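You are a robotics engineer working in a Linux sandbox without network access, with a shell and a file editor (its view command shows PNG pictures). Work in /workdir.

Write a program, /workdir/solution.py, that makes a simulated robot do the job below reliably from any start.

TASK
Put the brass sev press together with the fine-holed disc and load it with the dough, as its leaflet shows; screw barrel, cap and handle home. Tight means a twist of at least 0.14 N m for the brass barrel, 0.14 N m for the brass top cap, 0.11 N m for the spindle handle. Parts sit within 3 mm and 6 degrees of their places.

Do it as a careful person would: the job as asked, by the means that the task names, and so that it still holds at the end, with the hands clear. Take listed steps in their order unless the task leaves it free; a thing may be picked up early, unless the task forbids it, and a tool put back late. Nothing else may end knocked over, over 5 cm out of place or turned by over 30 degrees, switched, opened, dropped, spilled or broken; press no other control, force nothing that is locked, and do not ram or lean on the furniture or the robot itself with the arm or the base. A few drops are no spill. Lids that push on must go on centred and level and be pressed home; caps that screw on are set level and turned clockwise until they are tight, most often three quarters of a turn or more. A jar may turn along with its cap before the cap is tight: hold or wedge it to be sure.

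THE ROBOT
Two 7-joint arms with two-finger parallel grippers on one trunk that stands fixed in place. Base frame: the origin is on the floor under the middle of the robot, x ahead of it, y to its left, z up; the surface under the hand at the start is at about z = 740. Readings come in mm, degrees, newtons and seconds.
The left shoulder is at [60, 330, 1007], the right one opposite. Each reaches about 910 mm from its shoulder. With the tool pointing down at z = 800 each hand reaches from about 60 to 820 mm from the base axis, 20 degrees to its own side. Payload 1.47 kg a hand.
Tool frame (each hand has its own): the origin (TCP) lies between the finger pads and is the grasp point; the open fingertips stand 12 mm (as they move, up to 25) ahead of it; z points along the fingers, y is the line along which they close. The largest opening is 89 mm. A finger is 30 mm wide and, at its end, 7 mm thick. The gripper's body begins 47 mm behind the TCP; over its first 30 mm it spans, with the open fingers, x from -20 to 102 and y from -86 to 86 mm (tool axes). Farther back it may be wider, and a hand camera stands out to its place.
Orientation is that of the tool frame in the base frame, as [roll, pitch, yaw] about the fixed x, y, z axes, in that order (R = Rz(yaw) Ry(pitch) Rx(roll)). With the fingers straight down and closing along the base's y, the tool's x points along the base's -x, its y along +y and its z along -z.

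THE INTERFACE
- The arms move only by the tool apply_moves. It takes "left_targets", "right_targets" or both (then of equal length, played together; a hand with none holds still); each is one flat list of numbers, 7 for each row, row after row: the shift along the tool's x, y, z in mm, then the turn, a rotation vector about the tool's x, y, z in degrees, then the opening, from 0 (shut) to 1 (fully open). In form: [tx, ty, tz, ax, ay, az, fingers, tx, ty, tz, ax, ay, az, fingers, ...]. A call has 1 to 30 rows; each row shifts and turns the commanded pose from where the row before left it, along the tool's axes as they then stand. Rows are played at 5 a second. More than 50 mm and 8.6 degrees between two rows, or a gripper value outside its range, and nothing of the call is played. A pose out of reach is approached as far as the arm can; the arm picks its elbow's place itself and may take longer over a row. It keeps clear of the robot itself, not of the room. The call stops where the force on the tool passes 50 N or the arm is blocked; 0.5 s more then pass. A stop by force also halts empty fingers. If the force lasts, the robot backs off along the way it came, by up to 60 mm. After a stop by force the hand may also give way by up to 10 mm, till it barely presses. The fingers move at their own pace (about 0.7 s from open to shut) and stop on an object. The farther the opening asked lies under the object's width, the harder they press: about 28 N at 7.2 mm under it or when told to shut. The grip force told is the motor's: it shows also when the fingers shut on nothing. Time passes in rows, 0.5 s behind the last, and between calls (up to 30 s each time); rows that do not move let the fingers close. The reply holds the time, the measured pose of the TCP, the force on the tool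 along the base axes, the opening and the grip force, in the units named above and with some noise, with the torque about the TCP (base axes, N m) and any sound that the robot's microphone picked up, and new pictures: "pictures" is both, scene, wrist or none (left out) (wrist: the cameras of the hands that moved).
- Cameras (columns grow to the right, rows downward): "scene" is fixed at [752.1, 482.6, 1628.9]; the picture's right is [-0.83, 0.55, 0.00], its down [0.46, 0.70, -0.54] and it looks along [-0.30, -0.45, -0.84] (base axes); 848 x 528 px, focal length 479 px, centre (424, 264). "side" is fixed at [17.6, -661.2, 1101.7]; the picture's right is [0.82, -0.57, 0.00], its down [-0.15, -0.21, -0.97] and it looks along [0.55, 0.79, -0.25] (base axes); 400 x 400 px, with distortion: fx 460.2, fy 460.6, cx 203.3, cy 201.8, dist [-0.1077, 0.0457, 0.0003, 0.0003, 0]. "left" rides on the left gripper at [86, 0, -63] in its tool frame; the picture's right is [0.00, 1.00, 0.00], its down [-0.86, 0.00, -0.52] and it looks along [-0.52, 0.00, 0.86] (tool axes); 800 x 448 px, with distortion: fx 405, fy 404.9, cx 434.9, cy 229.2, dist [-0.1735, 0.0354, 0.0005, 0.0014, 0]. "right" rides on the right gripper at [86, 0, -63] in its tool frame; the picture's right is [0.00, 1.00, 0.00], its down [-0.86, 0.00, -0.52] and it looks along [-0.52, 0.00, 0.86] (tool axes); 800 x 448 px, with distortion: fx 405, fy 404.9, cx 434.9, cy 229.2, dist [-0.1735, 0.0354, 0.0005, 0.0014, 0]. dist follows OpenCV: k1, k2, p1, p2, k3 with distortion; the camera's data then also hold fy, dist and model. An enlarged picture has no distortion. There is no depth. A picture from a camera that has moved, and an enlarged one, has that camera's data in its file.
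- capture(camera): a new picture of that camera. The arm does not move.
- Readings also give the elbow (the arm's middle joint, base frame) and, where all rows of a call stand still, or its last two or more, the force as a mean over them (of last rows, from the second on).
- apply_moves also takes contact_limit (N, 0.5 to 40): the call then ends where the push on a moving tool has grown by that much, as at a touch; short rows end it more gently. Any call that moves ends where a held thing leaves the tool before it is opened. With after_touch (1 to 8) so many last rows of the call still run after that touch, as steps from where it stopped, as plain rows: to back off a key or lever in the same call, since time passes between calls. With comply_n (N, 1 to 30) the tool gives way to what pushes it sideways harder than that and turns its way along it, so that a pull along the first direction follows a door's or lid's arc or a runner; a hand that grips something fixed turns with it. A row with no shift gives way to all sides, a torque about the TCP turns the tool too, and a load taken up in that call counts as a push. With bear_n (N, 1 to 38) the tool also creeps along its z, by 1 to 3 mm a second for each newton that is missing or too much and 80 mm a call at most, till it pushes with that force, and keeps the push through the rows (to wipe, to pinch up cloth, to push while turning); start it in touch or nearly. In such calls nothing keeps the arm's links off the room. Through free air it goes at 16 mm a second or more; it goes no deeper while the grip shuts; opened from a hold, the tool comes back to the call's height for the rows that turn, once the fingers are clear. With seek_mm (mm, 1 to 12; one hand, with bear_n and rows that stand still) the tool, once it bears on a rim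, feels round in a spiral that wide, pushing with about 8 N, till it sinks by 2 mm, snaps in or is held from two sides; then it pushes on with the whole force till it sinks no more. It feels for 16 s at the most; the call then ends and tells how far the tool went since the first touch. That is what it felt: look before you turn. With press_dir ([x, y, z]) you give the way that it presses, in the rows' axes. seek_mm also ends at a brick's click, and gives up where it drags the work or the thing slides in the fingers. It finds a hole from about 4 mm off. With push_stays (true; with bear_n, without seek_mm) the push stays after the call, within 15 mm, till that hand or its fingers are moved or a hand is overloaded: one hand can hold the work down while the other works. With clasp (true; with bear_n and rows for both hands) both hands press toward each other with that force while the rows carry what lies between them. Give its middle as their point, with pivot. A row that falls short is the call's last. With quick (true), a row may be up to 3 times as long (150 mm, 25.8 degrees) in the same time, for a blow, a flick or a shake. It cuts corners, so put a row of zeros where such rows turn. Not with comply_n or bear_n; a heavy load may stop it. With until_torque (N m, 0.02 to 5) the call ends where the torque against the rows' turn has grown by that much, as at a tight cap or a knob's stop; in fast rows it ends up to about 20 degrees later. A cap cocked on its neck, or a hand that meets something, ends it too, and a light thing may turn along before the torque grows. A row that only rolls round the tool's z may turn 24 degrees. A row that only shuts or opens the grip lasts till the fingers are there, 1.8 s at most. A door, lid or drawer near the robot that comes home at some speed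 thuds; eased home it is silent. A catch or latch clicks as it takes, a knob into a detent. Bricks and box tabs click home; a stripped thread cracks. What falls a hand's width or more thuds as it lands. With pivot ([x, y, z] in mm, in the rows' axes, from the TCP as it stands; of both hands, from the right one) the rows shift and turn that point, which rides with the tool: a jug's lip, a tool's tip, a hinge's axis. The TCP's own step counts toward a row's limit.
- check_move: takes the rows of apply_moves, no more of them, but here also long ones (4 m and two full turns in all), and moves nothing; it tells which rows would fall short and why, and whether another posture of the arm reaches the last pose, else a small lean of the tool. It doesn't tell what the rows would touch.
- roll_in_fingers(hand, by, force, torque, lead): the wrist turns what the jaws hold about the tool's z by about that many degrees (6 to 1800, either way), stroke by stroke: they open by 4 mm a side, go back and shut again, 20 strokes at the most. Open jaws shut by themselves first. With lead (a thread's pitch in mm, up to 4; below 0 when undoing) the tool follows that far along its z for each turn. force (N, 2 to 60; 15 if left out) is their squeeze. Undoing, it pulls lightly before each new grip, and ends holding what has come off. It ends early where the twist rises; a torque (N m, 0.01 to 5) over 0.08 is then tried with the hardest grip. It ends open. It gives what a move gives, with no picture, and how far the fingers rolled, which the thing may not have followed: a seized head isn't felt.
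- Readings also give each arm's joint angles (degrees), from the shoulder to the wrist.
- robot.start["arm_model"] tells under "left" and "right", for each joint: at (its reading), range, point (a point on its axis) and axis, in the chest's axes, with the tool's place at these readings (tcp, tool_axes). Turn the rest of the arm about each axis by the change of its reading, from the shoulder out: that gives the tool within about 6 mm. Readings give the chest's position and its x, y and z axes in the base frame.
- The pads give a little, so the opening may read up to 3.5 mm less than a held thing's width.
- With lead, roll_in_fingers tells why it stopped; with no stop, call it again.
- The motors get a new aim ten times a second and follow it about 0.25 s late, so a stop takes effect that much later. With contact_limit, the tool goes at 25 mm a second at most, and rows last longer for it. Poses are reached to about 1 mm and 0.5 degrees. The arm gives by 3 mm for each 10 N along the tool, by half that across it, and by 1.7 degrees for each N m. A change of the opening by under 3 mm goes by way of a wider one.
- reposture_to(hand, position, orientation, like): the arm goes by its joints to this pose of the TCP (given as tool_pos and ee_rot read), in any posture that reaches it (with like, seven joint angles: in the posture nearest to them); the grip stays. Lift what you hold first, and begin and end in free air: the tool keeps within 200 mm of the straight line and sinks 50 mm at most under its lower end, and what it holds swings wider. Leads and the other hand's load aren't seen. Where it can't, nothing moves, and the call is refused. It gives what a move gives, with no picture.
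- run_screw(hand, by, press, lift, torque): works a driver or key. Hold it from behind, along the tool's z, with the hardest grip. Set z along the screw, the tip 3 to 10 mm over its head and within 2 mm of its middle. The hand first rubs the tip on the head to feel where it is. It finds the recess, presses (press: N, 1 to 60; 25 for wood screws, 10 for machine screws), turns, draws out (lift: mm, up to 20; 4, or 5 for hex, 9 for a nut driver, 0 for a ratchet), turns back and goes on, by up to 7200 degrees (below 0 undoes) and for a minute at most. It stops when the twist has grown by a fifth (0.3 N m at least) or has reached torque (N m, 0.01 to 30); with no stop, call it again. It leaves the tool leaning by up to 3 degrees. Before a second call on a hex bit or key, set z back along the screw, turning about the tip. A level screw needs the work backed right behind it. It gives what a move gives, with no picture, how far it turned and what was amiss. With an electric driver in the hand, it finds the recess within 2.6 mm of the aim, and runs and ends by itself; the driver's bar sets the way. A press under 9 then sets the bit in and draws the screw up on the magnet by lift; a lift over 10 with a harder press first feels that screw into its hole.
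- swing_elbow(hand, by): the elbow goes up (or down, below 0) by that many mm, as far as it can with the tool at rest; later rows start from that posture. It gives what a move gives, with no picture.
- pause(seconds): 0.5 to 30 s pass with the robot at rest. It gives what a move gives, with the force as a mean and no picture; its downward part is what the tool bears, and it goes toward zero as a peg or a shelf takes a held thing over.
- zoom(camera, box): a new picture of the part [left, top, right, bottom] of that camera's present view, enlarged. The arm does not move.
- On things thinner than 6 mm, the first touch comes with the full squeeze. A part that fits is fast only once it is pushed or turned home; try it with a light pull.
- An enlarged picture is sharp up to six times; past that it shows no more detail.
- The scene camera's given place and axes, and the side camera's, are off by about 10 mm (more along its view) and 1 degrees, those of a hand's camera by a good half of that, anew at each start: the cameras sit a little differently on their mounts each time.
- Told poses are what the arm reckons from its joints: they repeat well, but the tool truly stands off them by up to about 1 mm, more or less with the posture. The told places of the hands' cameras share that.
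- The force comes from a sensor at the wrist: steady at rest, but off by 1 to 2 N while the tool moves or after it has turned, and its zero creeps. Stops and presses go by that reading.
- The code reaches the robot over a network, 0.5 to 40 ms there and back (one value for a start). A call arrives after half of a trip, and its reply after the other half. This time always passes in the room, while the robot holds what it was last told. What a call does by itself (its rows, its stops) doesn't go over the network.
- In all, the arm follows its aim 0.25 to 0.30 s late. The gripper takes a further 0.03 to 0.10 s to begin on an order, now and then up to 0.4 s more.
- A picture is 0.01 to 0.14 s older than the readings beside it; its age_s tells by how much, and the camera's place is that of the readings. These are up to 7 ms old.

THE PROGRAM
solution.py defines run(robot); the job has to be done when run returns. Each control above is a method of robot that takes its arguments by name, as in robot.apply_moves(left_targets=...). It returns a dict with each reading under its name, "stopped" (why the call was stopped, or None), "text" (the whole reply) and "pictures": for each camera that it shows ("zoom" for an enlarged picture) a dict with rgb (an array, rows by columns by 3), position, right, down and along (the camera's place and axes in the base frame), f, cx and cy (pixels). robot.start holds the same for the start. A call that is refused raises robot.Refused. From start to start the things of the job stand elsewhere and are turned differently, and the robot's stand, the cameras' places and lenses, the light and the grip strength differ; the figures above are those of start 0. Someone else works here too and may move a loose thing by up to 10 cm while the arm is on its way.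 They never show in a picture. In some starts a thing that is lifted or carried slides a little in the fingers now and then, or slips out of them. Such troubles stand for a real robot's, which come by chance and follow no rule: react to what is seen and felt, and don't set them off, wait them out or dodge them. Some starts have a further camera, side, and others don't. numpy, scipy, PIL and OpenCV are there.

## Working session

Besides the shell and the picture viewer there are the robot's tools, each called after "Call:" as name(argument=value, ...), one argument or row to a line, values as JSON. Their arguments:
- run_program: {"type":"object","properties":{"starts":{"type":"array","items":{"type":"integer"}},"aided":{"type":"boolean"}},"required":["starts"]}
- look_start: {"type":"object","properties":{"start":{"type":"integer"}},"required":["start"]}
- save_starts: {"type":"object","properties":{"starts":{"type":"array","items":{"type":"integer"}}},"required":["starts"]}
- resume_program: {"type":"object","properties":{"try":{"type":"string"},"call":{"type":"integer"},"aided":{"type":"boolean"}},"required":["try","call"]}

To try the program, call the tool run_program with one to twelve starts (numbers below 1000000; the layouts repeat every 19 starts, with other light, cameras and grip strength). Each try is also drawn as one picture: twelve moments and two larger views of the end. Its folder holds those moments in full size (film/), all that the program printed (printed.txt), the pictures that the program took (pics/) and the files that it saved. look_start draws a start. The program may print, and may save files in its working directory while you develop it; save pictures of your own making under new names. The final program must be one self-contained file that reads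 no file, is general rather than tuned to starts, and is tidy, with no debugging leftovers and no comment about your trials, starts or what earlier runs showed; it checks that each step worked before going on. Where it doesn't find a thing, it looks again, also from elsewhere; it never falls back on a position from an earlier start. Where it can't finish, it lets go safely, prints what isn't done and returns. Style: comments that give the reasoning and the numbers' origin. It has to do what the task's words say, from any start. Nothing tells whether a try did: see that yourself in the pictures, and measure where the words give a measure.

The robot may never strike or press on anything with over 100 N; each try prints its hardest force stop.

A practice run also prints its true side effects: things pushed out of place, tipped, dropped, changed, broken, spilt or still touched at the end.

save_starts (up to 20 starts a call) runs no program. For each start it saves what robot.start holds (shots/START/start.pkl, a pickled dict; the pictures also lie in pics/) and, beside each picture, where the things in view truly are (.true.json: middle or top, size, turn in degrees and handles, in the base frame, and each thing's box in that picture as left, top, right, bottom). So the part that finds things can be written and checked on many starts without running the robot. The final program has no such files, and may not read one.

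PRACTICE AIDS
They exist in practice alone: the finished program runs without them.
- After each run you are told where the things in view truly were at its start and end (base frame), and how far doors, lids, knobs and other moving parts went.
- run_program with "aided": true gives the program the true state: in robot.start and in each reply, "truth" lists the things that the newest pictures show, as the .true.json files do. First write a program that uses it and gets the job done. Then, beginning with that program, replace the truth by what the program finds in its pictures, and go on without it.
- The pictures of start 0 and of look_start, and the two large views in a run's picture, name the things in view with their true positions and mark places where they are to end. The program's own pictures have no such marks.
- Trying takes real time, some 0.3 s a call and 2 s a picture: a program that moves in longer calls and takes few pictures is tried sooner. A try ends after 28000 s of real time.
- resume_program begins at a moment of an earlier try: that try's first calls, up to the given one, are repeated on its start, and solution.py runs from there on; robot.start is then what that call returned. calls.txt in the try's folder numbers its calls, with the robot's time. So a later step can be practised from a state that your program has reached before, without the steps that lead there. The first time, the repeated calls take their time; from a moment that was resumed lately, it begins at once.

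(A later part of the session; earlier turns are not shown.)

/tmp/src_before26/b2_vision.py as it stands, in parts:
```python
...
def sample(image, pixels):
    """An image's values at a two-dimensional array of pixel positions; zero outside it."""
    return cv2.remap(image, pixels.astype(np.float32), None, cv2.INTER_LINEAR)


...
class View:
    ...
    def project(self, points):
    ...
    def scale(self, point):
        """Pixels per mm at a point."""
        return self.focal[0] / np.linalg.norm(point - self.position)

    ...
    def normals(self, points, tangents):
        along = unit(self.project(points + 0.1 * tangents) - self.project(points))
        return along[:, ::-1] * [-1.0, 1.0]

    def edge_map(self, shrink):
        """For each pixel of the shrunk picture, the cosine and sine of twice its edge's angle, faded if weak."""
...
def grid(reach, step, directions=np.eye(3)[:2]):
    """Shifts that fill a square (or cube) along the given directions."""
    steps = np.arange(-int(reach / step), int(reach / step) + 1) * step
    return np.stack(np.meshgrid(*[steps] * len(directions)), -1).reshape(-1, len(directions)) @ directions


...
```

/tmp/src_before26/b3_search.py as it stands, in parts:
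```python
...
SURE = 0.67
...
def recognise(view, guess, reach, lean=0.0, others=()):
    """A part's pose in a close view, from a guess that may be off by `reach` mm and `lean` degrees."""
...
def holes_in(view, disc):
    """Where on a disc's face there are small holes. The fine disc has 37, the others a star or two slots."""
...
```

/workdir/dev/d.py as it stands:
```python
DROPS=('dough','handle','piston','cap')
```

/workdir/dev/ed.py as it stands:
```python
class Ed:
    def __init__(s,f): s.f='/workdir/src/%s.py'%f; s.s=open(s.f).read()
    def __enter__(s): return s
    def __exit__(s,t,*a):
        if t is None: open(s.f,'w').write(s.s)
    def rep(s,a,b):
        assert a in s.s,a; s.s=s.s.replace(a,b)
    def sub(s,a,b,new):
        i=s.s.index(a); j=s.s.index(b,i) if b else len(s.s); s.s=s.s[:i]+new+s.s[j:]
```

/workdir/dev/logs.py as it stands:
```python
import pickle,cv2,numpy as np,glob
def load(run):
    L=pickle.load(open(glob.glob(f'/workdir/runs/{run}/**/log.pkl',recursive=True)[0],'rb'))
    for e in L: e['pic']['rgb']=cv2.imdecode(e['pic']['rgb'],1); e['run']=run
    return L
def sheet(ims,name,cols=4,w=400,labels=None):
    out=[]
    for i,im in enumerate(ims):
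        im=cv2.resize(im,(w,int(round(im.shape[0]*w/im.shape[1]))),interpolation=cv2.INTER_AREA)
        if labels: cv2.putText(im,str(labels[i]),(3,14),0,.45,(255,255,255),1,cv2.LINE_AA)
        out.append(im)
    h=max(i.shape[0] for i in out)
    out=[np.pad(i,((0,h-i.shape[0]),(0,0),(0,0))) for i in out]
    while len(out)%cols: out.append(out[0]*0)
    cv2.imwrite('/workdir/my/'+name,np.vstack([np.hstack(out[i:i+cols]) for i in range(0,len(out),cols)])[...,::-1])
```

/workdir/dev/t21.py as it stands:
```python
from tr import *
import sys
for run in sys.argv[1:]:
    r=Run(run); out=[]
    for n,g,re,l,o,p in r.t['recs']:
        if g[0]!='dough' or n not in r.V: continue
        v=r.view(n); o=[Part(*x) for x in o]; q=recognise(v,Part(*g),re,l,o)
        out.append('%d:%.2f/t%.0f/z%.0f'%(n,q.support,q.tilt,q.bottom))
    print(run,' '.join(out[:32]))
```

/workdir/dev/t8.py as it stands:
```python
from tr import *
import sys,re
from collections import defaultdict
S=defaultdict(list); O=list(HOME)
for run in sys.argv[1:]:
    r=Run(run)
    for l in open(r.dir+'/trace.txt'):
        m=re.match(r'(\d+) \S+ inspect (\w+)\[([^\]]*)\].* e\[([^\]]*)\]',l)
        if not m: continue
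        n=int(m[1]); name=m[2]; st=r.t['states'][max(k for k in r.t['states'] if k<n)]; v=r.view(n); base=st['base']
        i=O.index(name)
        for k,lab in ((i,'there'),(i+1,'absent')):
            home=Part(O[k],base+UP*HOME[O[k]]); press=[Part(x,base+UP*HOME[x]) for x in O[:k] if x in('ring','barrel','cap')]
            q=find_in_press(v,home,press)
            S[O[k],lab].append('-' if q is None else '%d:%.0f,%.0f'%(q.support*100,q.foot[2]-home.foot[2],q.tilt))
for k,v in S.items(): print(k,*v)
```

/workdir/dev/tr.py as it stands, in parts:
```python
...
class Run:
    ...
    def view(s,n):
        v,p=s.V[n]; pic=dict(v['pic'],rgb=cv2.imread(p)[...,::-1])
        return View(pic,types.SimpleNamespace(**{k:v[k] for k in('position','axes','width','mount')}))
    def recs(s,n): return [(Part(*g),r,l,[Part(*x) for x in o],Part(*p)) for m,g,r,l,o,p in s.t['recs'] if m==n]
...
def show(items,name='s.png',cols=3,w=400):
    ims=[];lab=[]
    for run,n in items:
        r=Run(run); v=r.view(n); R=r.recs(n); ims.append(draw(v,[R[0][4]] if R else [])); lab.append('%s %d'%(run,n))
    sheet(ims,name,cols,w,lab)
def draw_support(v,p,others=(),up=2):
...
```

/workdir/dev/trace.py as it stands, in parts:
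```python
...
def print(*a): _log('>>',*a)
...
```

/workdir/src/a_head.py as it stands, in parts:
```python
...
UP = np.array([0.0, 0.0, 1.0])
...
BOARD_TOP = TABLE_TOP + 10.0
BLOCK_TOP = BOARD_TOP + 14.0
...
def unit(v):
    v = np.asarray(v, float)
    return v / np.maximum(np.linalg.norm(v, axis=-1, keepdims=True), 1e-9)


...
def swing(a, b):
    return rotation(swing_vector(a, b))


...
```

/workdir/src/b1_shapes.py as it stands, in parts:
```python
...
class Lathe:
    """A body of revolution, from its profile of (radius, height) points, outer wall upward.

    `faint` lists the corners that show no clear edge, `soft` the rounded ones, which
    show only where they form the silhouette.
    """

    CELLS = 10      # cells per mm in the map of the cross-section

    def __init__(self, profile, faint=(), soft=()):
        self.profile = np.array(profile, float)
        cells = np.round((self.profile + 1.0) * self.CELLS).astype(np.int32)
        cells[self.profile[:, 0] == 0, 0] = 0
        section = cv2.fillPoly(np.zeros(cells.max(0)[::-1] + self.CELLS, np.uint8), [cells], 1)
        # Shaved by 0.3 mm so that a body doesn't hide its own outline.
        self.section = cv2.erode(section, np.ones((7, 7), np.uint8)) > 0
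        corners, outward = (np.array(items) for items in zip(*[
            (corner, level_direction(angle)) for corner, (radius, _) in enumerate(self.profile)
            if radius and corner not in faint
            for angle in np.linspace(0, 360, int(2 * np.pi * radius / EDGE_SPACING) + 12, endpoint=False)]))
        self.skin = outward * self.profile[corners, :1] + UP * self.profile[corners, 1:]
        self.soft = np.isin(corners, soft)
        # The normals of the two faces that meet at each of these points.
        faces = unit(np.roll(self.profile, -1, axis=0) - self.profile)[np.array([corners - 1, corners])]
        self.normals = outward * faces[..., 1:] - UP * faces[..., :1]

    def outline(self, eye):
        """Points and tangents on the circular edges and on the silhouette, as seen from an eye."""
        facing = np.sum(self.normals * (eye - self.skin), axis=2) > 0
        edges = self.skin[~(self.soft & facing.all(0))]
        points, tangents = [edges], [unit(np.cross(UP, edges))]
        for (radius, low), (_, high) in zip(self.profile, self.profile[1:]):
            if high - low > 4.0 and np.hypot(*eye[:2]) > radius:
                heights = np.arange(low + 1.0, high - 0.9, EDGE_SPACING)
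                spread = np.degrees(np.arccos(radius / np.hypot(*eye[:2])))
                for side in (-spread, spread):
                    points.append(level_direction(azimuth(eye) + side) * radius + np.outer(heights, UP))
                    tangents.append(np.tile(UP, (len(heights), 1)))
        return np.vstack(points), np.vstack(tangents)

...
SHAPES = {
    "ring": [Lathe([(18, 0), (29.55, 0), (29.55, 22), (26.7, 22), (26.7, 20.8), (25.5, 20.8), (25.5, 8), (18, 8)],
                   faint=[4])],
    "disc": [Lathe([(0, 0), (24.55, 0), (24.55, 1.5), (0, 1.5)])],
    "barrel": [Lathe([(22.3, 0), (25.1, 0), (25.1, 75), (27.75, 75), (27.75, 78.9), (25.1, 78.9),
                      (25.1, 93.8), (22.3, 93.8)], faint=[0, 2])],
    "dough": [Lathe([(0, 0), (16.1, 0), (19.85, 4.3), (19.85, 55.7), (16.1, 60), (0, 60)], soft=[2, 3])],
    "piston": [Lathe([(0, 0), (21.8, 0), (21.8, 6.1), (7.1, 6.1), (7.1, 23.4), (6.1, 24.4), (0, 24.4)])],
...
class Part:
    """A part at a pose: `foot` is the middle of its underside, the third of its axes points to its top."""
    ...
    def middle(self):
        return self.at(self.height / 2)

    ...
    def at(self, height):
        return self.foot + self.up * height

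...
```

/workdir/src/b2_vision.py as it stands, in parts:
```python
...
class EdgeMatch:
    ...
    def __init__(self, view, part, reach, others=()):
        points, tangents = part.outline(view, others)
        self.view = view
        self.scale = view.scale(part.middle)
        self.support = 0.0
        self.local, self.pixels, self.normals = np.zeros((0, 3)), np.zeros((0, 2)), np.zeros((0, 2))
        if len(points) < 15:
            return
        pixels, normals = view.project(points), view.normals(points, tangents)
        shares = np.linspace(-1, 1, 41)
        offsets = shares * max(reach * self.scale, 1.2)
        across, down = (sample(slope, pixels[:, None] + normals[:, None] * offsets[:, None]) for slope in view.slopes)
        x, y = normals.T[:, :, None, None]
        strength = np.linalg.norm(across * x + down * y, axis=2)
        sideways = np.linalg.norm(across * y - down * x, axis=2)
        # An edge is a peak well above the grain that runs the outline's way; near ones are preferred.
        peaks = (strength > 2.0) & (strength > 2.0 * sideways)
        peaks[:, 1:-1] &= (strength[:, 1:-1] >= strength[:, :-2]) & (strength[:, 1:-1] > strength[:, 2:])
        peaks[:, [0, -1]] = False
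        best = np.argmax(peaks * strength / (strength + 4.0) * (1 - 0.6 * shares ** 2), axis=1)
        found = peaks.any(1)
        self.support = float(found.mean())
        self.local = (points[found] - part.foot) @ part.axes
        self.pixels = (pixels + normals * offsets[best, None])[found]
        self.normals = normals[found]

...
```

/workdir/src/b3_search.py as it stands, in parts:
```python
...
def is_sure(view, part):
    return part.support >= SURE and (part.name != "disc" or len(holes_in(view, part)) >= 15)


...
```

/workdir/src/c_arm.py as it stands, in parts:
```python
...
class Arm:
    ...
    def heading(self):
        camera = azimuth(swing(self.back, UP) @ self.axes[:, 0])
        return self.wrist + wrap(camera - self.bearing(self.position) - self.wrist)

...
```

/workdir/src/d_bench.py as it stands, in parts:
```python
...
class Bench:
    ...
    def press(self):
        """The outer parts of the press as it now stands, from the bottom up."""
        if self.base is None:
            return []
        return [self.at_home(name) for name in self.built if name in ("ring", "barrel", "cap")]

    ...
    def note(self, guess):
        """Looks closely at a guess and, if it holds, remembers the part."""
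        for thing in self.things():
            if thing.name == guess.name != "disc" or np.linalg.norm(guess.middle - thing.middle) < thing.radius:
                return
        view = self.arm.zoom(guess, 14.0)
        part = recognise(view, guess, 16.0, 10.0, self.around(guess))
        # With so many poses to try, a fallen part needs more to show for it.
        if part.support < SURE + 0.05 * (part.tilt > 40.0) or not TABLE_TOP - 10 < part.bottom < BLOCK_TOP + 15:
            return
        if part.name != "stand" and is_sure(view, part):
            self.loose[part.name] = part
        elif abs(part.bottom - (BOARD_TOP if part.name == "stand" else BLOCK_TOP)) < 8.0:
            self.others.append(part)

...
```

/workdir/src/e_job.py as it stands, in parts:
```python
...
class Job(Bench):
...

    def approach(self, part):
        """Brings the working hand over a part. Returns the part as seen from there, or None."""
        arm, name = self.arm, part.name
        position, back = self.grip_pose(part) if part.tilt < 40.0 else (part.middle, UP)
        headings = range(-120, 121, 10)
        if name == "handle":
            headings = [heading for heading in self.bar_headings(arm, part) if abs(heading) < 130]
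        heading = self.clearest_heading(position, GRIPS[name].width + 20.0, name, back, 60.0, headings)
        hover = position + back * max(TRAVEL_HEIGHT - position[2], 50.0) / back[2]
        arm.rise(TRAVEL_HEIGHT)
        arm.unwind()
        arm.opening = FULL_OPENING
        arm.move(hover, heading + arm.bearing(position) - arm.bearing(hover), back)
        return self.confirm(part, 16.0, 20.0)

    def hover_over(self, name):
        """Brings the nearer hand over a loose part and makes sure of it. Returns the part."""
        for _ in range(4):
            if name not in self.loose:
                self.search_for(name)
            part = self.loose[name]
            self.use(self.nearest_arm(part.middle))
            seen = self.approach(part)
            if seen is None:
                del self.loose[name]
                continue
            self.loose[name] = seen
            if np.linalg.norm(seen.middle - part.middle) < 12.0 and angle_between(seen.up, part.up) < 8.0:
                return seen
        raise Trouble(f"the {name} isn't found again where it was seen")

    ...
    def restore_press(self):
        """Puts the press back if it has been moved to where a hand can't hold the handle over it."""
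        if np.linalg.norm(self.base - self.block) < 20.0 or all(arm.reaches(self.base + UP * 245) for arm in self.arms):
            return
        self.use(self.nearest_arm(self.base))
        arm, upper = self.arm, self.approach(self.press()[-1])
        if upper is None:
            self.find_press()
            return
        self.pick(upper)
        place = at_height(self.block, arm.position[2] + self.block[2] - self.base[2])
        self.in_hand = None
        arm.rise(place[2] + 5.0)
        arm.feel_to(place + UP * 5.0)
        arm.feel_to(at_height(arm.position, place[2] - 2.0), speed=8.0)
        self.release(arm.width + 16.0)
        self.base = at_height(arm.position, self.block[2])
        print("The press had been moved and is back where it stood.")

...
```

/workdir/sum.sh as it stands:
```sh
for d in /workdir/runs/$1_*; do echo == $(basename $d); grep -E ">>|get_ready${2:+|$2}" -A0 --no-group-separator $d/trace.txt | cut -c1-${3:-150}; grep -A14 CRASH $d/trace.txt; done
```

View /workdir/my/s.png

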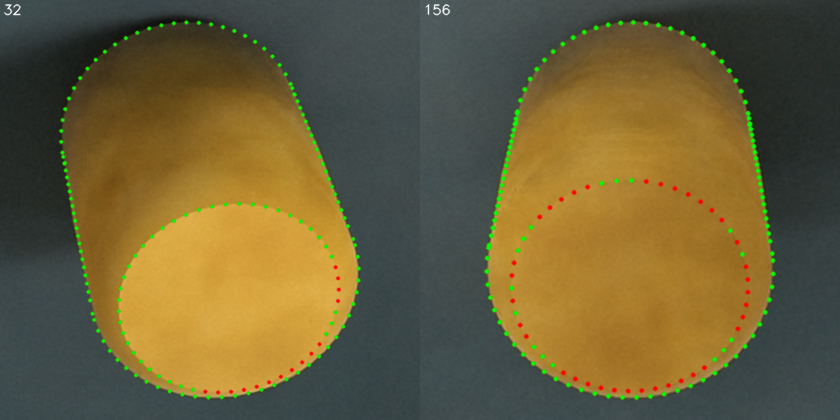

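```bash
cd /workdir/dev && python - <<'E'
from ed import *
with Ed('b1_shapes') as e:
    e.rep('''    `faint` lists the corners that show no clear edge, `soft` the rounded ones, which
    show only where they form the silhouette.
''','''    `faint` lists the corners that show no clear edge. Those of a `soft` body show only
    where they form its silhouette.
''')
    e.rep('faint=(), soft=()):','faint=(), soft=False):')
    e.rep('self.soft = np.isin(corners, soft)','self.soft = soft')
    e.rep('soft=[2, 3]','soft=True')
with Ed('b3_search') as e:
    e.rep('''    return part.support >= SURE and (part.name != "disc" or len(holes_in(view, part)) >= 15)
''','''    # The dough's plain silhouette is easily mimicked, so more of it has to show.
    if part.support < SURE + 0.15 * (part.name == "dough"):
        return False
    return part.name != "disc" or len(holes_in(view, part)) >= 15
''')
with Ed('d_bench') as e:
    e.rep('''        elif abs(part.bottom - (BOARD_TOP if part.name == "stand" else BLOCK_TOP)) < 8.0:
''','''        elif abs(part.bottom - {"stand": BOARD_TOP, "disc": BLOCK_TOP}.get(part.name, 0.0)) < 8.0:
''')
E
python t21.py 025_start8 020_start2 020_start5 020_start1 020_start6 022_start3;  python t8.py 025_start8 020_start2 020_start5 020_start6 020_start1 022_start8 2>&1 | cut -c1-200 | head -30
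```

```text
025_start8 217:0.99/t0/z749 222:1.00/t0/z750 226:0.04/t0/z749 231:0.55/t20/z781 231:0.63/t17/z793 231:0.72/t1/z831 231:0.93/t8/z826 231:0.95/t1/z828 231:0.92/t9/z828 231:0.93/t14/z825 231:1.00/t20/z841 231:1.00/t13/z841 231:0.69/t23/z863 233:0.28/t1/z742 235:1.00/t0/z750 240:1.00/t0/z750 244:1.00/t0/z750 257:0.80/t14/z769 257:0.60/t25/z791 257:0.74/t15/z800 257:1.00/t4/z826 257:1.00/t4/z827 257:0.97/t1/z827 257:0.95/t8/z826 257:0.95/t18/z833 257:0.99/t13/z837 257:0.64/t2/z861 259:0.35/t2/z735 260:0.90/t89/z749 264:0.63/t16/z730 265:1.00/t91/z750 268:0.93/t92/z750
020_start2 32:1.00/t0/z747 156:1.00/t0/z749 160:1.00/t0/z750 167:0.94/t1/z882
020_start5 32:0.99/t0/z750 162:1.00/t0/z749 166:1.00/t0/z750 174:0.90/t1/z883
020_start1 27:0.99/t1/z750 173:1.00/t0/z749 177:1.00/t0/z750 186:0.89/t1/z884
020_start6 31:0.95/t14/z732 35:1.00/t0/z750 154:1.00/t0/z749 158:0.99/t0/z750 169:0.94/t0/z884
022_start3 27:1.00/t3/z748 171:1.00/t1/z749 207:1.00/t1/z749 232:0.99/t2/z748 257:1.00/t1/z750
('disc', 'there') 0:0,0 0:0,0 0:0,0 0:0,0 0:0,0 0:0,0 0:0,0
('barrel', 'absent') - - - - - - -
('barrel', 'there') 72:2,0
('dough', 'absent') -
('dough', 'there') 100:-2,0 100:-1,1 98:-2,1 89:-1,2
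('piston', 'absent') - - - -
('piston', 'there') 95:0,0 91:-0,0 89:-1,0
('cap', 'absent') - - -
```

```bash
cd /workdir/dev && python - <<'E'
from ed import *
with Ed('b1_shapes') as e:
    e.rep('''Those of a `soft` body show only
    where they form its silhouette.''','''Those of a `soft` body are sure to
    show only where they form its silhouette, so elsewhere just every third point is used.''')
    e.rep('''        facing = np.sum(self.normals * (eye - self.skin), axis=2) > 0
        edges = self.skin[~(self.soft & facing.all(0))]
''','''        edges = self.skin
        if self.soft:
            inner = np.all(np.sum(self.normals * (eye - edges), axis=2) > 0, axis=0)
            edges = np.vstack([edges[~inner], edges[inner][::3]])
''')
E
python t21.py 025_start8 020_start2 020_start5 020_start1 020_start6 022_start3
cat > t22.py <<'E'
from tr import *
import sys
for run in sys.argv[1:]:
    r=Run(run); out=[]
    for n,g,re,l,o,p in r.t['recs']:
        if g[0]=='dough' or n not in r.V or (re,l)!=(16,10): continue
        v=r.view(n); P=Part(*p); ray=unit(P.middle-v.position); m=P.middle+ray*(780-P.middle[2])/ray[2]
        q=recognise(v,Part('dough',m-UP*30),re,l)
        out.append('%s:%.2f/t%.0f/z%.0f'%(g[0][:3],q.support,q.tilt,q.bottom))
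    print(run,' '.join(out[:32]))
E
python t22.py  020_start2 020_start5 020_start1 020_start6 022_start3
```

```text
025_start8 217:0.94/t0/z749 222:0.97/t0/z750 226:0.03/t0/z750 231:0.70/t2/z771 231:0.54/t15/z793 231:0.50/t22/z792 231:0.80/t11/z829 231:0.82/t28/z827 231:0.86/t21/z835 231:0.90/t9/z840 231:0.91/t17/z841 231:0.92/t6/z843 231:0.92/t13/z842 233:0.22/t8/z734 235:0.95/t0/z750 240:0.94/t0/z750 244:0.94/t0/z750 257:0.71/t14/z769 257:0.69/t1/z796 257:0.60/t2/z806 257:0.66/t1/z821 257:0.78/t6/z826 257:0.86/t10/z833 257:0.94/t12/z841 257:0.88/t2/z843 257:0.90/t12/z841 257:0.64/t15/z848 259:0.28/t1/z735 260:0.79/t89/z750 264:0.53/t10/z733 265:0.90/t91/z751 268:0.79/t91/z751
020_start2 32:0.90/t0/z747 156:0.85/t0/z749 160:0.92/t0/z750 167:0.86/t1/z882
020_start5 32:0.90/t0/z750 162:0.95/t0/z749 166:0.95/t0/z750 174:0.86/t0/z883
020_start1 27:0.92/t0/z751 173:0.96/t0/z749 177:0.95/t0/z750 186:0.85/t0/z883
020_start6 31:0.87/t14/z732 35:0.92/t0/z750 154:0.95/t0/z749 158:0.92/t0/z750 169:0.88/t0/z883
022_start3 27:0.88/t0/z750 171:0.88/t0/z750 207:0.89/t0/z750 232:0.87/t0/z750 257:0.90/t0/z750
020_start2 dis:0.38/t5/z739 dis:0.38/t12/z740 dis:0.37/t6/z758 cap:0.28/t17/z737 bar:0.39/t11/z749 pis:0.49/t3/z767 han:0.52/t2/z775
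020_start5 dis:0.39/t6/z737 dis:0.39/t12/z742 dis:0.33/t10/z756 cap:0.46/t8/z726 bar:0.23/t2/z761 pis:0.78/t25/z722 han:0.52/t5/z776 bar:0.27/t8/z762 han:0.52/t10/z754
020_start1 dis:0.43/t10/z757 bar:0.45/t12/z750 cap:0.24/t9/z754 pis:0.49/t15/z759 pis:0.39/t4/z758 pis:0.40/t9/z737 pis:0.34/t7/z744 pis:0.84/t14/z725 han:0.58/t14/z778 pis:0.52/t1/z751 pis:0.52/t1/z752 pis:0.50/t1/z753 pis:0.21/t9/z744 pis:0.00/t0/z742 pis:0.45/t11/z758 pis:0.45/t18/z756 pis:0.59/t1/z749 pis:0.43/t19/z761 pis:0.71/t1/z748 pis:0.67/t25/z747 pis:0.72/t2/z748 pis:0.54/t17/z745 pis:0.73/t1/z749 pis:0.50/t14/z738 pis:0.19/t8/z756 pis:0.33/t11/z753 pis:0.27/t11/z739 pis:0.46/t10/z754 pis:0.51/t14/z738 pis:0.45/t1/z750 pis:0.73/t15/z742 pis:0.43/t1/z750
020_start6 dis:0.41/t13/z746 dis:0.35/t10/z757 dis:0.37/t11/z741 bar:0.40/t11/z760 cap:0.31/t11/z750 pis:0.53/t11/z759 han:0.50/t9/z736 han:0.51/t2/z778 han:0.51/t2/z778 han:0.60/t11/z751
022_start3 bar:0.62/t7/z746 cap:0.46/t3/z719 dis:0.31/t3/z759 sta:0.51/t3/z753 dis:0.41/t11/z758 dis:0.35/t5/z757 pis:0.45/t21/z754 han:0.21/t13/z747 pis:0.35/t1/z760 dis:0.46/t2/z764 dis:0.73/t17/z751 dis:0.67/t9/z759 dis:0.32/t14/z743 dis:0.11/t10/z756 dis:0.17/t11/z754 dis:0.29/t11/z748 dis:0.20/t11/z739 dis:0.43/t5/z763 dis:0.70/t14/z777 dis:0.46/t2/z765 dis:0.46/t1/z757 bar:0.85/t16/z739 bar:0.23/t9/z753 bar:0.43/t9/z758 bar:0.20/t12/z757 cap:0.25/t11/z743 bar:0.79/t17/z761 bar:0.80/t17/z763 pis:0.39/t2/z756 pis:0.33/t9/z760 bar:0.41/t10/z728 bar:0.43/t13/z769
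```

```bash
cd /workdir/dev && cat > t22.py <<'E'
from tr import *
import sys
def plain(v,q,o=()):
    ray=unit(v.position-q.middle)
    pts=np.vstack([q.at(h)+grid(14.0,2.0,swing(UP,ray).T[:2]) [np.linalg.norm(grid(14.0,2.0),axis=1)<14] for h in (17,30,43)])
    e=np.linalg.norm(sample(v.edge_map(max(1, round(v.scale(q.middle) / 1.5))),((v.project(pts)+.5)/max(1, round(v.scale(q.middle) / 1.5))-.5)[None])[0],axis=1)
    c=sample(v.rgb.astype(np.float32),v.project(pts)[None])[0]
    w=(c[:,0]-c[:,2])/(c[:,0]+c[:,2]+20)
    return (e>.7).mean(), np.percentile(w,3)
T=[];F=[]
for run in sys.argv[1:]:
    r=Run(run)
    for n,g,re,l,o,p in r.t['recs']:
        if n not in r.V: continue
        if g[0]=='dough':
            if (re,l)==(8,20): continue
            v=r.view(n);q=recognise(v,Part(*g),re,l,[Part(*x) for x in o])
            if q.support>.7: T.append('%.2f/%.2f/%.2f'%(q.support,*plain(v,q)))
        elif (re,l)==(16,10):
            v=r.view(n); P=Part(*p); ray=unit(P.middle-v.position); m=P.middle+ray*(780-P.middle[2])/ray[2]
            q=recognise(v,Part('dough',m-UP*30),re,l)
            if q.support>.6: F.append('%s:%.2f/%.2f/%.2f'%(g[0][:3],q.support,*plain(v,q)))
print(*T); print(*F)
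E
python t22.py  020_start2 020_start5 020_start1 020_start6 022_start3 024_start8
```

```text
0.90/0.06/0.48 0.85/0.00/0.48 0.92/0.01/0.47 0.86/0.04/0.49 0.90/0.00/0.44 0.95/0.12/0.35 0.95/0.02/0.37 0.86/0.00/0.37 0.92/0.02/0.49 0.96/0.14/0.44 0.95/0.01/0.43 0.85/0.00/0.43 0.87/0.12/0.39 0.92/0.05/0.44 0.95/0.05/0.42 0.92/0.03/0.49 0.88/0.03/0.49 0.88/0.02/0.41 0.88/0.03/0.41 0.89/0.04/0.41 0.87/0.04/0.41 0.90/0.04/0.41 0.95/0.00/0.00 0.98/0.00/0.00 0.92/0.21/0.45 0.92/0.20/0.45 0.91/0.20/0.45 0.93/0.21/0.45 0.91/0.18/0.45 0.97/0.00/0.00 0.91/0.21/0.45 0.92/0.17/0.45 0.91/0.19/0.45 0.91/0.20/0.45 0.91/0.19/0.45 0.91/0.19/0.45 0.91/0.19/0.45 0.91/0.19/0.45 0.91/0.19/0.45 0.92/0.19/0.45 0.91/0.21/0.45 0.92/0.18/0.45 0.91/0.20/0.45 0.92/0.20/0.45 0.92/0.19/0.45 0.93/0.19/0.45
pis:0.78/0.18/0.54 pis:0.84/0.36/0.55 pis:0.71/0.26/-0.00 pis:0.67/0.17/0.10 pis:0.72/0.26/0.01 pis:0.73/0.27/-0.00 pis:0.73/0.19/0.01 pis:0.74/0.20/0.01 pis:0.75/0.00/0.11 pis:0.72/0.29/0.00 pis:0.71/0.28/0.01 pis:0.73/0.39/-0.00 pis:0.88/0.31/0.08 pis:0.88/0.33/0.00 pis:0.88/0.33/0.00 pis:0.88/0.33/0.00 pis:0.88/0.30/0.08 bar:0.62/0.02/0.30 dis:0.73/0.47/0.03 dis:0.67/0.21/-0.00 dis:0.70/0.22/-0.06 bar:0.85/0.37/0.04 bar:0.79/0.31/0.06 bar:0.80/0.40/0.06 bar:0.80/0.36/0.06 bar:0.79/0.32/0.06 bar:0.82/0.36/0.06 bar:0.67/0.52/-0.00 bar:0.80/0.36/0.06 bar:0.64/0.30/0.06 bar:0.81/0.34/0.06 bar:0.81/0.38/0.06
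```

```bash
cd /workdir/dev && cat > t22.py <<'E'
from tr import *
import sys,types
L=SHAPES['dough'][0]; wall=np.hypot(*L.skin[:,:2].T)>18; skin=L.skin.copy(); L.soft=False
def variant(k):
    def outline(eye):
        inner=np.all(np.sum(L.normals*(eye-skin),axis=2)>0,axis=0)
        L.skin=skin[~(inner&wall)] if k==1 else skin[~(inner&wall&(np.arange(len(skin))%2>0))] if k==2 else skin
        r=Lathe.outline(L,eye); L.skin=skin; return r
    L.outline=outline
T={0:[],1:[]};F={0:[],1:[]}
for run in sys.argv[1:]:
    r=Run(run); c=0
    for n,g,re,l,o,p in r.t['recs']:
        if n not in r.V: continue
        if g[0]=='dough':
            c+=1
            if (re,l)==(8,20) or c>40: continue
            v=r.view(n)
            for k in T:
                variant(k); q=recognise(v,Part(*g),re,l,[Part(*x) for x in o]); T[k].append(q.support)
        elif (re,l)==(16,10):
            v=r.view(n); P=Part(*p); ray=unit(P.middle-v.position); m=P.middle+ray*(780-P.middle[2])/ray[2]
            for k in T:
                variant(k); q=recognise(v,Part('dough',m-UP*30),re,l); F[k].append(q.support)
for k in T: print(k,(np.array(T[k])*100).astype(int),(np.sort(F[k])[-20:]*100).astype(int))
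E
python t22.py  020_start2 020_start5 020_start1 020_start6 022_start3 025_start8
```

```text
0 [80 69 84 81 79 89 87 79 80 91 89 77 22 82 89 83 81 76 76 77 76 77 85 92 10 19 89 89 84 27 65 43 78 65 67 66 46 42 73 65 67 66] [60 60 61 61 61 62 62 63 63 65 68 69 70 71 71 71 71 71 72 72]
1 [ 90  77  95  92  89 100  99  92  91 100  99  91  94  91  98  95  94  95  94  93  94  94  95 100   9  22  96  96  97  26  90  51  97  88  89  89  44  37  95  87  90  89] [61 61 61 62 62 62 63 63 64 64 65 66 66 68 70 70 70 70 70 81]
```

```bash
cd /workdir/dev && python - <<'E'
from ed import *
with Ed('b1_shapes') as e:
    e.rep('''`faint` lists the corners that show no clear edge. Those of a `soft` body are sure to
    show only where they form its silhouette, so elsewhere just every third point is used.''','''`faint` lists the corners that show no clear edge, `soft` the rounded ones, which
    show only where they form the silhouette.''')
    e.sub('''        edges = self.skin
        if self.soft:''','''        points, tangents = [edges]''','''        inner = np.all(np.sum(self.normals * (eye - self.skin), axis=2) > 0, axis=0)
        edges = self.skin[~(self.soft & inner)]
''')
    e.rep('faint=(), soft=False):','faint=(), soft=()):')
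    e.rep('self.soft = soft','self.soft = np.isin(corners, soft)')
    e.rep('soft=True','soft=[2, 3]')
with Ed('b3_search') as e:
    e.rep('''    if part.support < SURE + 0.15 * (part.name == "dough"):''','''    if part.support < SURE + 0.07 * (part.name == "dough"):''')
    e.rep("The dough's plain silhouette is","The dough's plain outline is")
with Ed('e_job') as e:
    e.rep('''    def approach(self, part):
        """Brings the working hand over a part. Returns the part as seen from there, or None."""''','''    def approach(self, part, near):
        """Brings the working hand over a part, near some heading. Returns the part as seen from there, or None."""''')
    e.rep('name, back, 60.0, headings)','name, back, near, headings)')
    e.rep('''        for _ in range(4):
            if name not in self.loose:''','''        for heading in (60.0, -40.0, 110.0, -100.0):
            if name not in self.loose:''')
    e.rep('seen = self.approach(part)','seen = self.approach(part, heading)')
    e.rep('self.approach(self.press()[-1])','self.approach(self.press()[-1], 60.0)')
E
python t8.py 025_start8 020_start2 020_start5 020_start6 020_start1 022_start8 2>&1 | cut -c1-200 | head -30; cd ..;  sh build.sh dev/drop.py dev/d.py dev/trace.py dev/resume.py
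```

```text
('disc', 'there') 0:0,0 0:0,0 0:0,0 0:0,0 0:0,0 0:0,0 0:0,0
('barrel', 'absent') - - - - - - -
('barrel', 'there') 72:2,0
('dough', 'absent') 76:65,16
('dough', 'there') 96:-1,0 89:-1,0 98:-1,0 88:0,1
('piston', 'absent') - - - -
('piston', 'there') 95:0,0 91:-0,0 89:-1,0
('cap', 'absent') - - -
1765 solution.py
```

Call:
resume_program(
  try="022_start8",
  call=214,
  aided=true,
)

```text
start 8: the program ran to its end; ended at 1232 s after 489 calls; force stops 0; side effects: none; picture: runs/026_start8/film.png
truly, at the start (base frame, mm): brass foot ring middle [472.0, 95.0, 775.0], turned 142.0 degrees; fine-holed disc middle [485.0, 350.0, 763.0], turned -90.0 degrees; gram dough roll middle [348.0, -153.0, 780.0], turned -141.0 degrees; brass piston middle [474.0, -65.0, 762.0], turned 125.0 degrees; brass barrel middle [605.0, 228.0, 797.0], turned 99.0 degrees; brass top cap middle [579.0, -56.0, 763.0], turned -19.0 degrees; spindle handle middle [535.0, -160.0, 802.0], turned -90.0 degrees; slotted disc middle [440.0, 260.0, 763.0], turned -90.0 degrees; blue board middle [465.0, 100.0, 760.0], turned -90.0 degrees; star disc middle [395.0, 350.0, 763.0], turned -90.0 degrees; saffron napkin middle [533.0, -412.0, 760.0], its own corners [[623.0, -338.0, 741.0], [514.0, -367.0, 741.0], [464.0, -400.0, 741.0], [583.0, -479.0, 744.0]], 23% lying open; sev press leaflet middle [777.0, 215.0, 873.0], turned -93.0 degrees
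truly, at the end (base frame, mm): brass foot ring middle [468.0, 98.0, 775.0], turned 148.0 degrees; gram dough roll middle [468.0, 98.0, 804.0], turned 101.0 degrees; brass piston middle [467.0, 98.0, 847.0], turned 121.0 degrees; brass barrel middle [468.0, 98.0, 822.0], turned 82.0 degrees; brass top cap middle [468.0, 98.0, 871.0], turned -13.0 degrees; spindle handle middle [328.0, 9.0, 757.0], turned -127.0 degrees; star disc middle [395.0, 350.0, 763.0], turned -90.0 degrees; slotted disc middle [440.0, 260.0, 763.0], turned -90.0 degrees; saffron napkin middle [533.0, -412.0, 760.0], its own corners [[623.0, -338.0, 741.0], [514.0, -367.0, 741.0], [464.0, -400.0, 741.0], [583.0, -479.0, 744.0]], 23% lying open
```

```bash
cd /workdir && sh sum.sh 026 '-- |close_on|inspect' 170 | head -70
```

```text
== 026_start8
215 308s -- install dough
215 308s -- search_for dough
225 329s >> Trouble with the dough: the dough is no longer between the fingers.
230 334s inspect None
232 339s -- search_for dough
244 359s close_on right 38.90 [0.1,0.5,72.9] w-37
244 359s -- bring_to_press
249 370s >> Trouble with the dough: test drop.
254 377s inspect None
254 377s -- search_for dough
262 404s -- pick_fallen dough[364.0,83.4,771.7] t91 s0.88 e[-0.1,0.3,1.1]
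275 421s close_on left 38.30 [-36.7,2.8,30.8] w20
275 421s -- put_down
284 444s -- search_for dough
296 461s close_on left 38.90 [-0.2,-0.8,72.9] w-86
296 461s -- bring_to_press
307 476s inspect dough[469.4,98.1,774.8] t0 s0.99 e[0.4,0.2,0.8]
307 476s -- install piston
320 508s close_on right 13.50 [-0.1,0.0,41.8] w102
320 508s -- bring_to_press
325 514s >> Trouble with the piston: test drop.
330 518s inspect None
330 518s -- search_for piston
343 537s close_on right 13.50 [0.6,0.3,42.2] w60
343 537s -- bring_to_press
364 559s inspect piston[468.3,97.8,834.1] t0 s0.91 e[0.3,-0.2,-0.7]
364 559s -- install cap
373 572s close_on right 21.30 [0.2,-0.3,42.6] w61
373 572s -- bring_to_press
378 579s >> Trouble with the cap: test drop.
383 583s inspect None
383 583s -- search_for cap
394 599s close_on right 21.60 [0.5,-0.1,43.3] w32
394 599s -- bring_to_press
401 608s -- screw_home cap
413 624s close_on right 21.90 [0.5,-0.1,41.9] w122
429 647s close_on right 21.60 [0.8,0.1,43.0] w121
445 670s close_on right 21.90 [-0.0,0.1,42.5] w121
454 681s >> The cap is home, twisted with 0.30 N m.
454 681s -- install handle
465 695s close_on right 15.90 [-0.9,0.3,107.3] w68
465 695s -- bring_to_press
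470 702s >> Trouble with the handle: test drop.
475 707s inspect None
475 707s -- search_for handle
494 748s -- pick_fallen handle[368.9,-22.9,752.2] t86 s0.68 e[-0.5,-0.3,-1.4]
508 770s >> Trouble with the handle: the hand touched something on its way down to the handle.
513 779s inspect None
513 779s -- search_for handle
541 852s -- pick_fallen handle[369.0,-23.2,752.9] t87 s0.67 e[-0.3,-0.5,-1.0]
555 874s >> Trouble with the handle: the hand touched something on its way down to the handle.
560 883s inspect None
560 883s -- search_for handle
587 963s -- pick_fallen handle[368.7,-21.8,751.6] t86 s0.68 e[-0.8,0.6,-2.1]
601 985s >> Trouble with the handle: the hand touched something on its way down to the handle.
606 994s inspect None
606 994s -- search_for handle
634 1078s -- pick_fallen handle[368.8,-22.9,751.9] t86 s0.68 e[-0.3,0.0,-1.7]
648 1100s >> Trouble with the handle: the hand touched something on its way down to the handle.
653 1109s inspect None
653 1109s -- search_for handle
681 1189s -- pick_fallen handle[368.9,-22.7,752.3] t86 s0.70 e[-0.3,-0.0,-1.1]
695 1212s >> Trouble with the handle: the hand touched something on its way down to the handle.
697 1215s >> Stopped: the handle could not be put in.
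703 1232s >> Not done: handle.
703 1232s >> cpu 280
```

```bash
cd /workdir && awk '$1>=475 && $1<=545' runs/026_start8/trace.txt | cut -c1-150 | head -70; cd dev; cat > t20.py <<'E'
from tr import *
r=Run('026_start8'); ims=[];lab=[]
for n in (494,):
    v=r.view(n); g,re,l,o,p=r.recs(n)[0]
    ims.append(draw_support(v,p,o)); lab.append(str(n))
for n in sorted(r.V):
    if 475<n<494 and r.view(n).distortion.any(): ims.append(r.view(n).rgb); lab.append(str(n))
sheet(ims[:4],'s.png',2,600,lab)
E
python t20.py
```

```text
475 707s   rec handle[467.2,98.2,876.7] t11 s0.12 e[139.0,99.6,170.8]
475 707s   rec handle[489.3,103.6,886.9] t21 s0.16 e[145.3,104.8,178.5]
475 707s   rec handle[474.0,112.2,893.8] t19 s0.20 e[147.4,86.5,186.2]
475 707s inspect None
475 707s -- search_for handle
477 707s   rec handle[532.7,-142.0,751.5] t10 s0.19 e[205.2,-159.9,45.9]
478 707s   rec handle[368.0,-24.5,752.5] t90 s0.55 e[-2.4,-3.1,-4.3]
479 707s   rec handle[371.9,-21.1,758.9] t88 s0.56 e[1.8,0.6,3.3]
480 707s   rec handle[350.2,-249.1,748.6] t88 s0.38 e[-22.7,-231.5,-6.4]
482 725s move r [467.0,12.0,1030.0] lean0 h-120 elbow1286 [36, 10, 4, 94, -1, 76, 121]
484 725s   rec handle[369.4,-21.5,748.9] t84 s0.63 e[-0.6,-0.1,-2.7]
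485 725s   rec handle[368.9,-24.2,770.1] t95 s0.62 e[-0.2,-1.5,8.4]
486 725s   rec handle[453.5,63.5,769.1] t73 s0.35 e[175.5,51.9,27.0]
487 735s move r [468.0,-205.0,1029.0] lean0 h-107 elbow1305 [24, -10, -6, 118, -1, 72, 108]
489 735s   rec handle[524.9,-158.7,738.7] t2 s0.14 e[195.1,-167.5,33.8]
490 735s   rec handle[358.0,-24.2,770.9] t99 s0.65 e[-7.8,1.6,5.3]
491 735s   rec handle[370.1,-24.2,752.9] t84 s0.77 e[0.2,-2.7,1.4]
492 744s move r [360.0,-309.0,1030.0] lean0 h-90 elbow1274 [21, -36, -13, 138, -8, 78, 98]
493 748s move l [328.0,6.0,924.0] lean0 h107 elbow1304 [51, -6, 0, 131, 0, 55, 107]
494 748s   rec handle[368.9,-22.9,752.2] t86 s0.68 e[-0.5,-0.3,-1.4]
494 748s -- pick_fallen handle[368.9,-22.9,752.2] t86 s0.68 e[-0.5,-0.3,-1.4]
505 761s move l [258.0,63.0,925.0] lean26 h-164 elbow1240 [84, -47, -30, 166, -50, 41, -125]
506 762s move l [258.0,63.0,924.0] lean26 h-164 elbow1240 [84, -47, -30, 166, -50, 41, -125]
508 770s >> Trouble with the handle: the hand touched something on its way down to the handle.
510 773s move l [313.0,19.0,924.0] lean26 h-166 elbow1284 [86, -29, -36, 155, -47, 30, -130]
511 774s move l [312.0,19.0,999.0] lean26 h-166 elbow1268 [88, -37, -31, 148, -39, 46, -136]
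512 779s move l [468.0,98.0,999.0] lean0 h-120 elbow1301 [84, -2, -54, 113, -2, 68, -118]
513 779s   rec handle[466.8,100.5,869.1] t10 s0.19 e[140.4,82.3,163.4]
513 779s   rec handle[461.7,95.1,874.8] t1 s0.14 e[135.0,86.1,170.0]
513 779s   rec handle[466.0,73.2,899.7] t17 s0.14 e[131.4,77.9,192.6]
513 779s inspect None
513 779s -- search_for handle
515 779s   rec handle[525.8,-146.6,749.7] t1 s0.22 e[197.3,-156.4,44.9]
517 795s move l [467.0,192.0,1029.0] lean0 h109 elbow1302 [60, -12, -38, 117, -8, 73, 115]
518 797s reposture (-0.90 -10.10 18.00 117.00 3.30 72.40 105.90) [0.1,-0.3,-0.1] None
520 797s   rec handle[546.4,-183.6,741.6] t2 s0.23 e[217.9,-194.2,36.8]
521 797s   rec handle[366.1,-26.1,750.5] t90 s0.54 e[-4.2,-4.5,-6.1]
522 797s   rec handle[372.9,-14.6,755.1] t82 s0.54 e[3.8,7.7,5.8]
523 797s   rec handle[530.9,127.8,743.2] t85 s0.30 e[151.0,117.5,-8.9]
524 810s move l [467.0,410.0,1030.0] lean0 h79 elbow1305 [-12, -12, 1, 119, 0, 73, 79]
526 810s   rec handle[365.3,-26.8,752.2] t87 s0.62 e[-3.4,-3.4,-2.3]
527 810s   rec handle[528.9,139.4,750.2] t73 s0.25 e[151.0,130.6,8.3]
528 821s move l [360.0,431.0,1030.0] lean0 h90 elbow1283 [-17, -32, -1, 136, 0, 76, 91]
529 824s move r [467.0,13.0,1029.0] lean0 h-120 elbow1285 [33, 11, 8, 94, -2, 76, 121]
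531 824s   rec handle[369.3,-21.3,748.3] t84 s0.63 e[-0.6,0.1,-3.0]
532 824s   rec handle[369.5,-22.8,761.3] t91 s0.61 e[-0.3,-0.6,3.7]
533 824s   rec handle[454.2,65.1,766.7] t73 s0.34 e[176.0,53.1,24.9]
534 837s move r [468.0,-206.0,1029.0] lean0 h-107 elbow1305 [20, -10, -3, 118, 0, 72, 107]
536 837s   rec handle[525.7,-159.8,736.5] t4 s0.16 e[194.5,-167.4,31.5]
537 837s   rec handle[361.7,-24.0,765.4] t95 s0.65 e[-5.8,0.8,3.7]
538 837s   rec handle[371.7,-24.9,751.6] t82 s0.73 e[1.5,-4.3,2.1]
539 848s move r [360.0,-308.0,1030.0] lean0 h-90 elbow1275 [18, -36, -11, 138, -6, 78, 97]
540 852s move l [330.0,4.0,925.0] lean0 h108 elbow1303 [9, -8, 40, 131, 6, 56, 102]
541 852s   rec handle[369.0,-23.2,752.9] t87 s0.67 e[-0.3,-0.5,-1.0]
541 852s -- pick_fallen handle[369.0,-23.2,752.9] t87 s0.67 e[-0.3,-0.5,-1.0]
```

View /workdir/my/s.png

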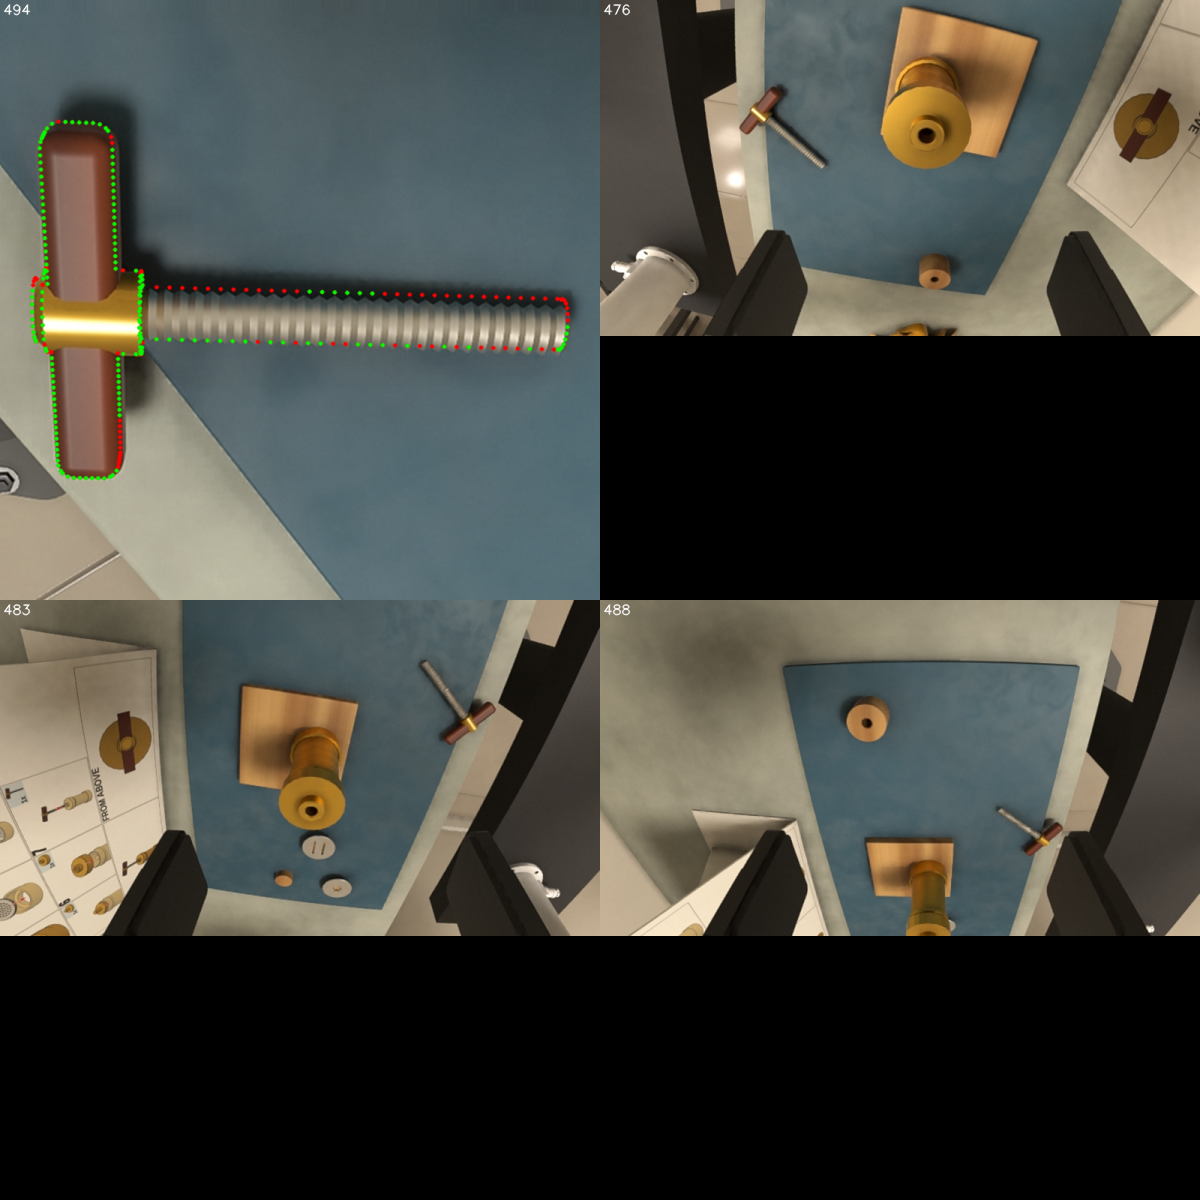

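```bash
cd /workdir/dev && cat > t23.py <<'E'
from tr import *
import sys,time
from collections import defaultdict
S=defaultdict(list); out={}
t=time.time()
for run in sys.argv[2:]:
    r=Run(run)
    for i,(n,g,re,l,o,p) in enumerate(r.t['recs']):
        if n not in r.V or (re,l)==(8,20) or n>640: continue
        v=r.view(n); q=recognise(v,Part(*g),re,l,[Part(*x) for x in o]); out[run,i,n,g[0]]=(q.support,q.foot,q.top)
print(time.time()-t); pickle.dump(out,open(sys.argv[1],'wb'))
E
python t23.py /tmp/a.pkl 026_start8 020_start2 020_start5 020_start6 &
sleep 3; python - <<'E'
from ed import *
with Ed('b2_vision') as e:
    e.rep('''        across, down = (sample(slope, pixels[:, None] + normals[:, None] * offsets[:, None]) for slope in view.slopes)
''','''        # Three lines, 1 mm apart, cross the outline at each point; that evens out the teeth of the handle's thread.
        lines = [view.project(points + step * tangents)[:, None] + normals[:, None] * offsets[:, None]
                 for step in (-1.0, 0.0, 1.0)]
        across, down = (np.mean([sample(slope, line) for line in lines], axis=0) for slope in view.slopes)
''')
E
python t23.py /tmp/b.pkl 026_start8 020_start2 020_start5 020_start6; wait
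cat > t24.py <<'E'
import pickle,numpy as np
from collections import defaultdict
a,b=(pickle.load(open('/tmp/%s.pkl'%k,'rb')) for k in 'ab'); S=defaultdict(list)
for k in a: S[k[3]].append((a[k][0],b[k][0],np.linalg.norm(a[k][1]-b[k][1])))
for k,v in S.items(): print(k,' '.join('%d>%d'%(x*100,y*100)+('(%.1f)'%d if d>.6 and y>.67 else '') for x,y,d in sorted(v) if max(x,y)>.45))
E
python t24.py
```

```text
142.21070289611816
155.83286333084106
dough 77>78 84>82(1.8) 87>88 89>89(1.2) 90>89 91>93 92>93 92>93 93>93(1.1) 94>94 94>95 94>68(8.5) 94>93 95>97 95>95 95>95 95>94 95>95 96>96 96>96 98>100 99>99 100>100 100>100 100>100
piston 89>88 91>90(0.7) 91>91 91>93 91>92(0.7) 91>90 92>92 92>95 92>94 93>93 93>93 93>93 93>94 94>94 94>94 94>94 94>92 94>96 94>94 95>95 95>94 95>95 96>97
cap 77>76 79>80 84>85 84>86 84>86 85>86 85>86 85>85 86>85 86>87 86>86 87>88 88>90 88>87 88>89 88>89 89>88 89>89 89>90 89>90 90>93 90>89 91>92 91>92 91>91 91>91 92>91 92>92 92>93 92>92 92>91 92>92 92>94 93>93 93>92 94>94 95>96 95>95 98>97
handle 54>60 54>57 54>63 54>57 54>58 55>58 55>60 55>60 59>69(5.5) 60>60 60>63 61>60 61>66 62>66 62>64 62>61 62>68(7.0) 62>66 63>63 63>71(0.9) 64>68(1.5) 65>82(22.1) 65>68(0.8) 67>71 68>70 68>72(0.6) 68>68(0.8) 72>79(2.4) 73>80(2.4) 76>79 78>78 83>85 84>86 84>87 88>90(3.7) 89>92 90>93(0.6) 90>93 90>88 90>87 91>91 91>91(0.8) 91>91(1.2) 91>91 91>92 91>92 91>90 91>92 91>94 91>91 91>94 91>92 91>94 91>92 91>93 92>95(0.6) 92>94 92>94 92>94 92>94 92>95 92>89 92>93 92>93 92>93 92>94 92>95 92>93 92>94 92>95 92>93 92>95 92>93 92>93 92>92 92>94 92>93 92>94 92>91(0.8) 92>93 92>93 93>92 93>93 93>92 93>94 93>93 93>93 93>95 93>95 93>92(0.8) 93>94 93>93 93>93 93>92 93>96 93>92 93>95 93>95 93>95 93>94 93>95 93>96 94>94 94>92 94>95(0.6) 94>95 94>92 94>93 94>93 94>94 94>93 94>95(0.7) 94>94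 94>96 95>97 95>96 95>96 95>95 95>94 95>94 96>92 96>95
ring 48>46 74>73 79>78 79>80 80>81 81>80 82>82 82>82 82>82 83>83 83>82 83>83 84>83 84>84 85>84 85>85 85>86 85>84 85>84 85>85 85>85 85>85 85>85 85>86 86>84 86>86 86>89 86>86 87>86 87>87 87>87 87>87 88>86 88>87 88>87 88>87 88>88 88>88 90>89 90>89 93>92 93>93 94>94 94>96 94>95 96>96
disc 92>92 95>96 97>97 98>98 98>98(3.7) 98>99 98>99(1.3) 99>99 99>99 99>99(2.0) 100>99(0.6) 100>99(2.4) 100>100 100>100 100>100 100>100 100>100 100>100
barrel 80>79 81>82 83>83 83>83 83>83 83>82 83>83 84>83 84>86 84>86(0.6) 85>83 85>86 85>84 85>84 85>87 85>87 86>84 86>88 87>85 87>88 88>87 88>89 88>89 88>88 88>89 88>88 88>87 89>90(0.6) 89>89 90>90 90>91
```

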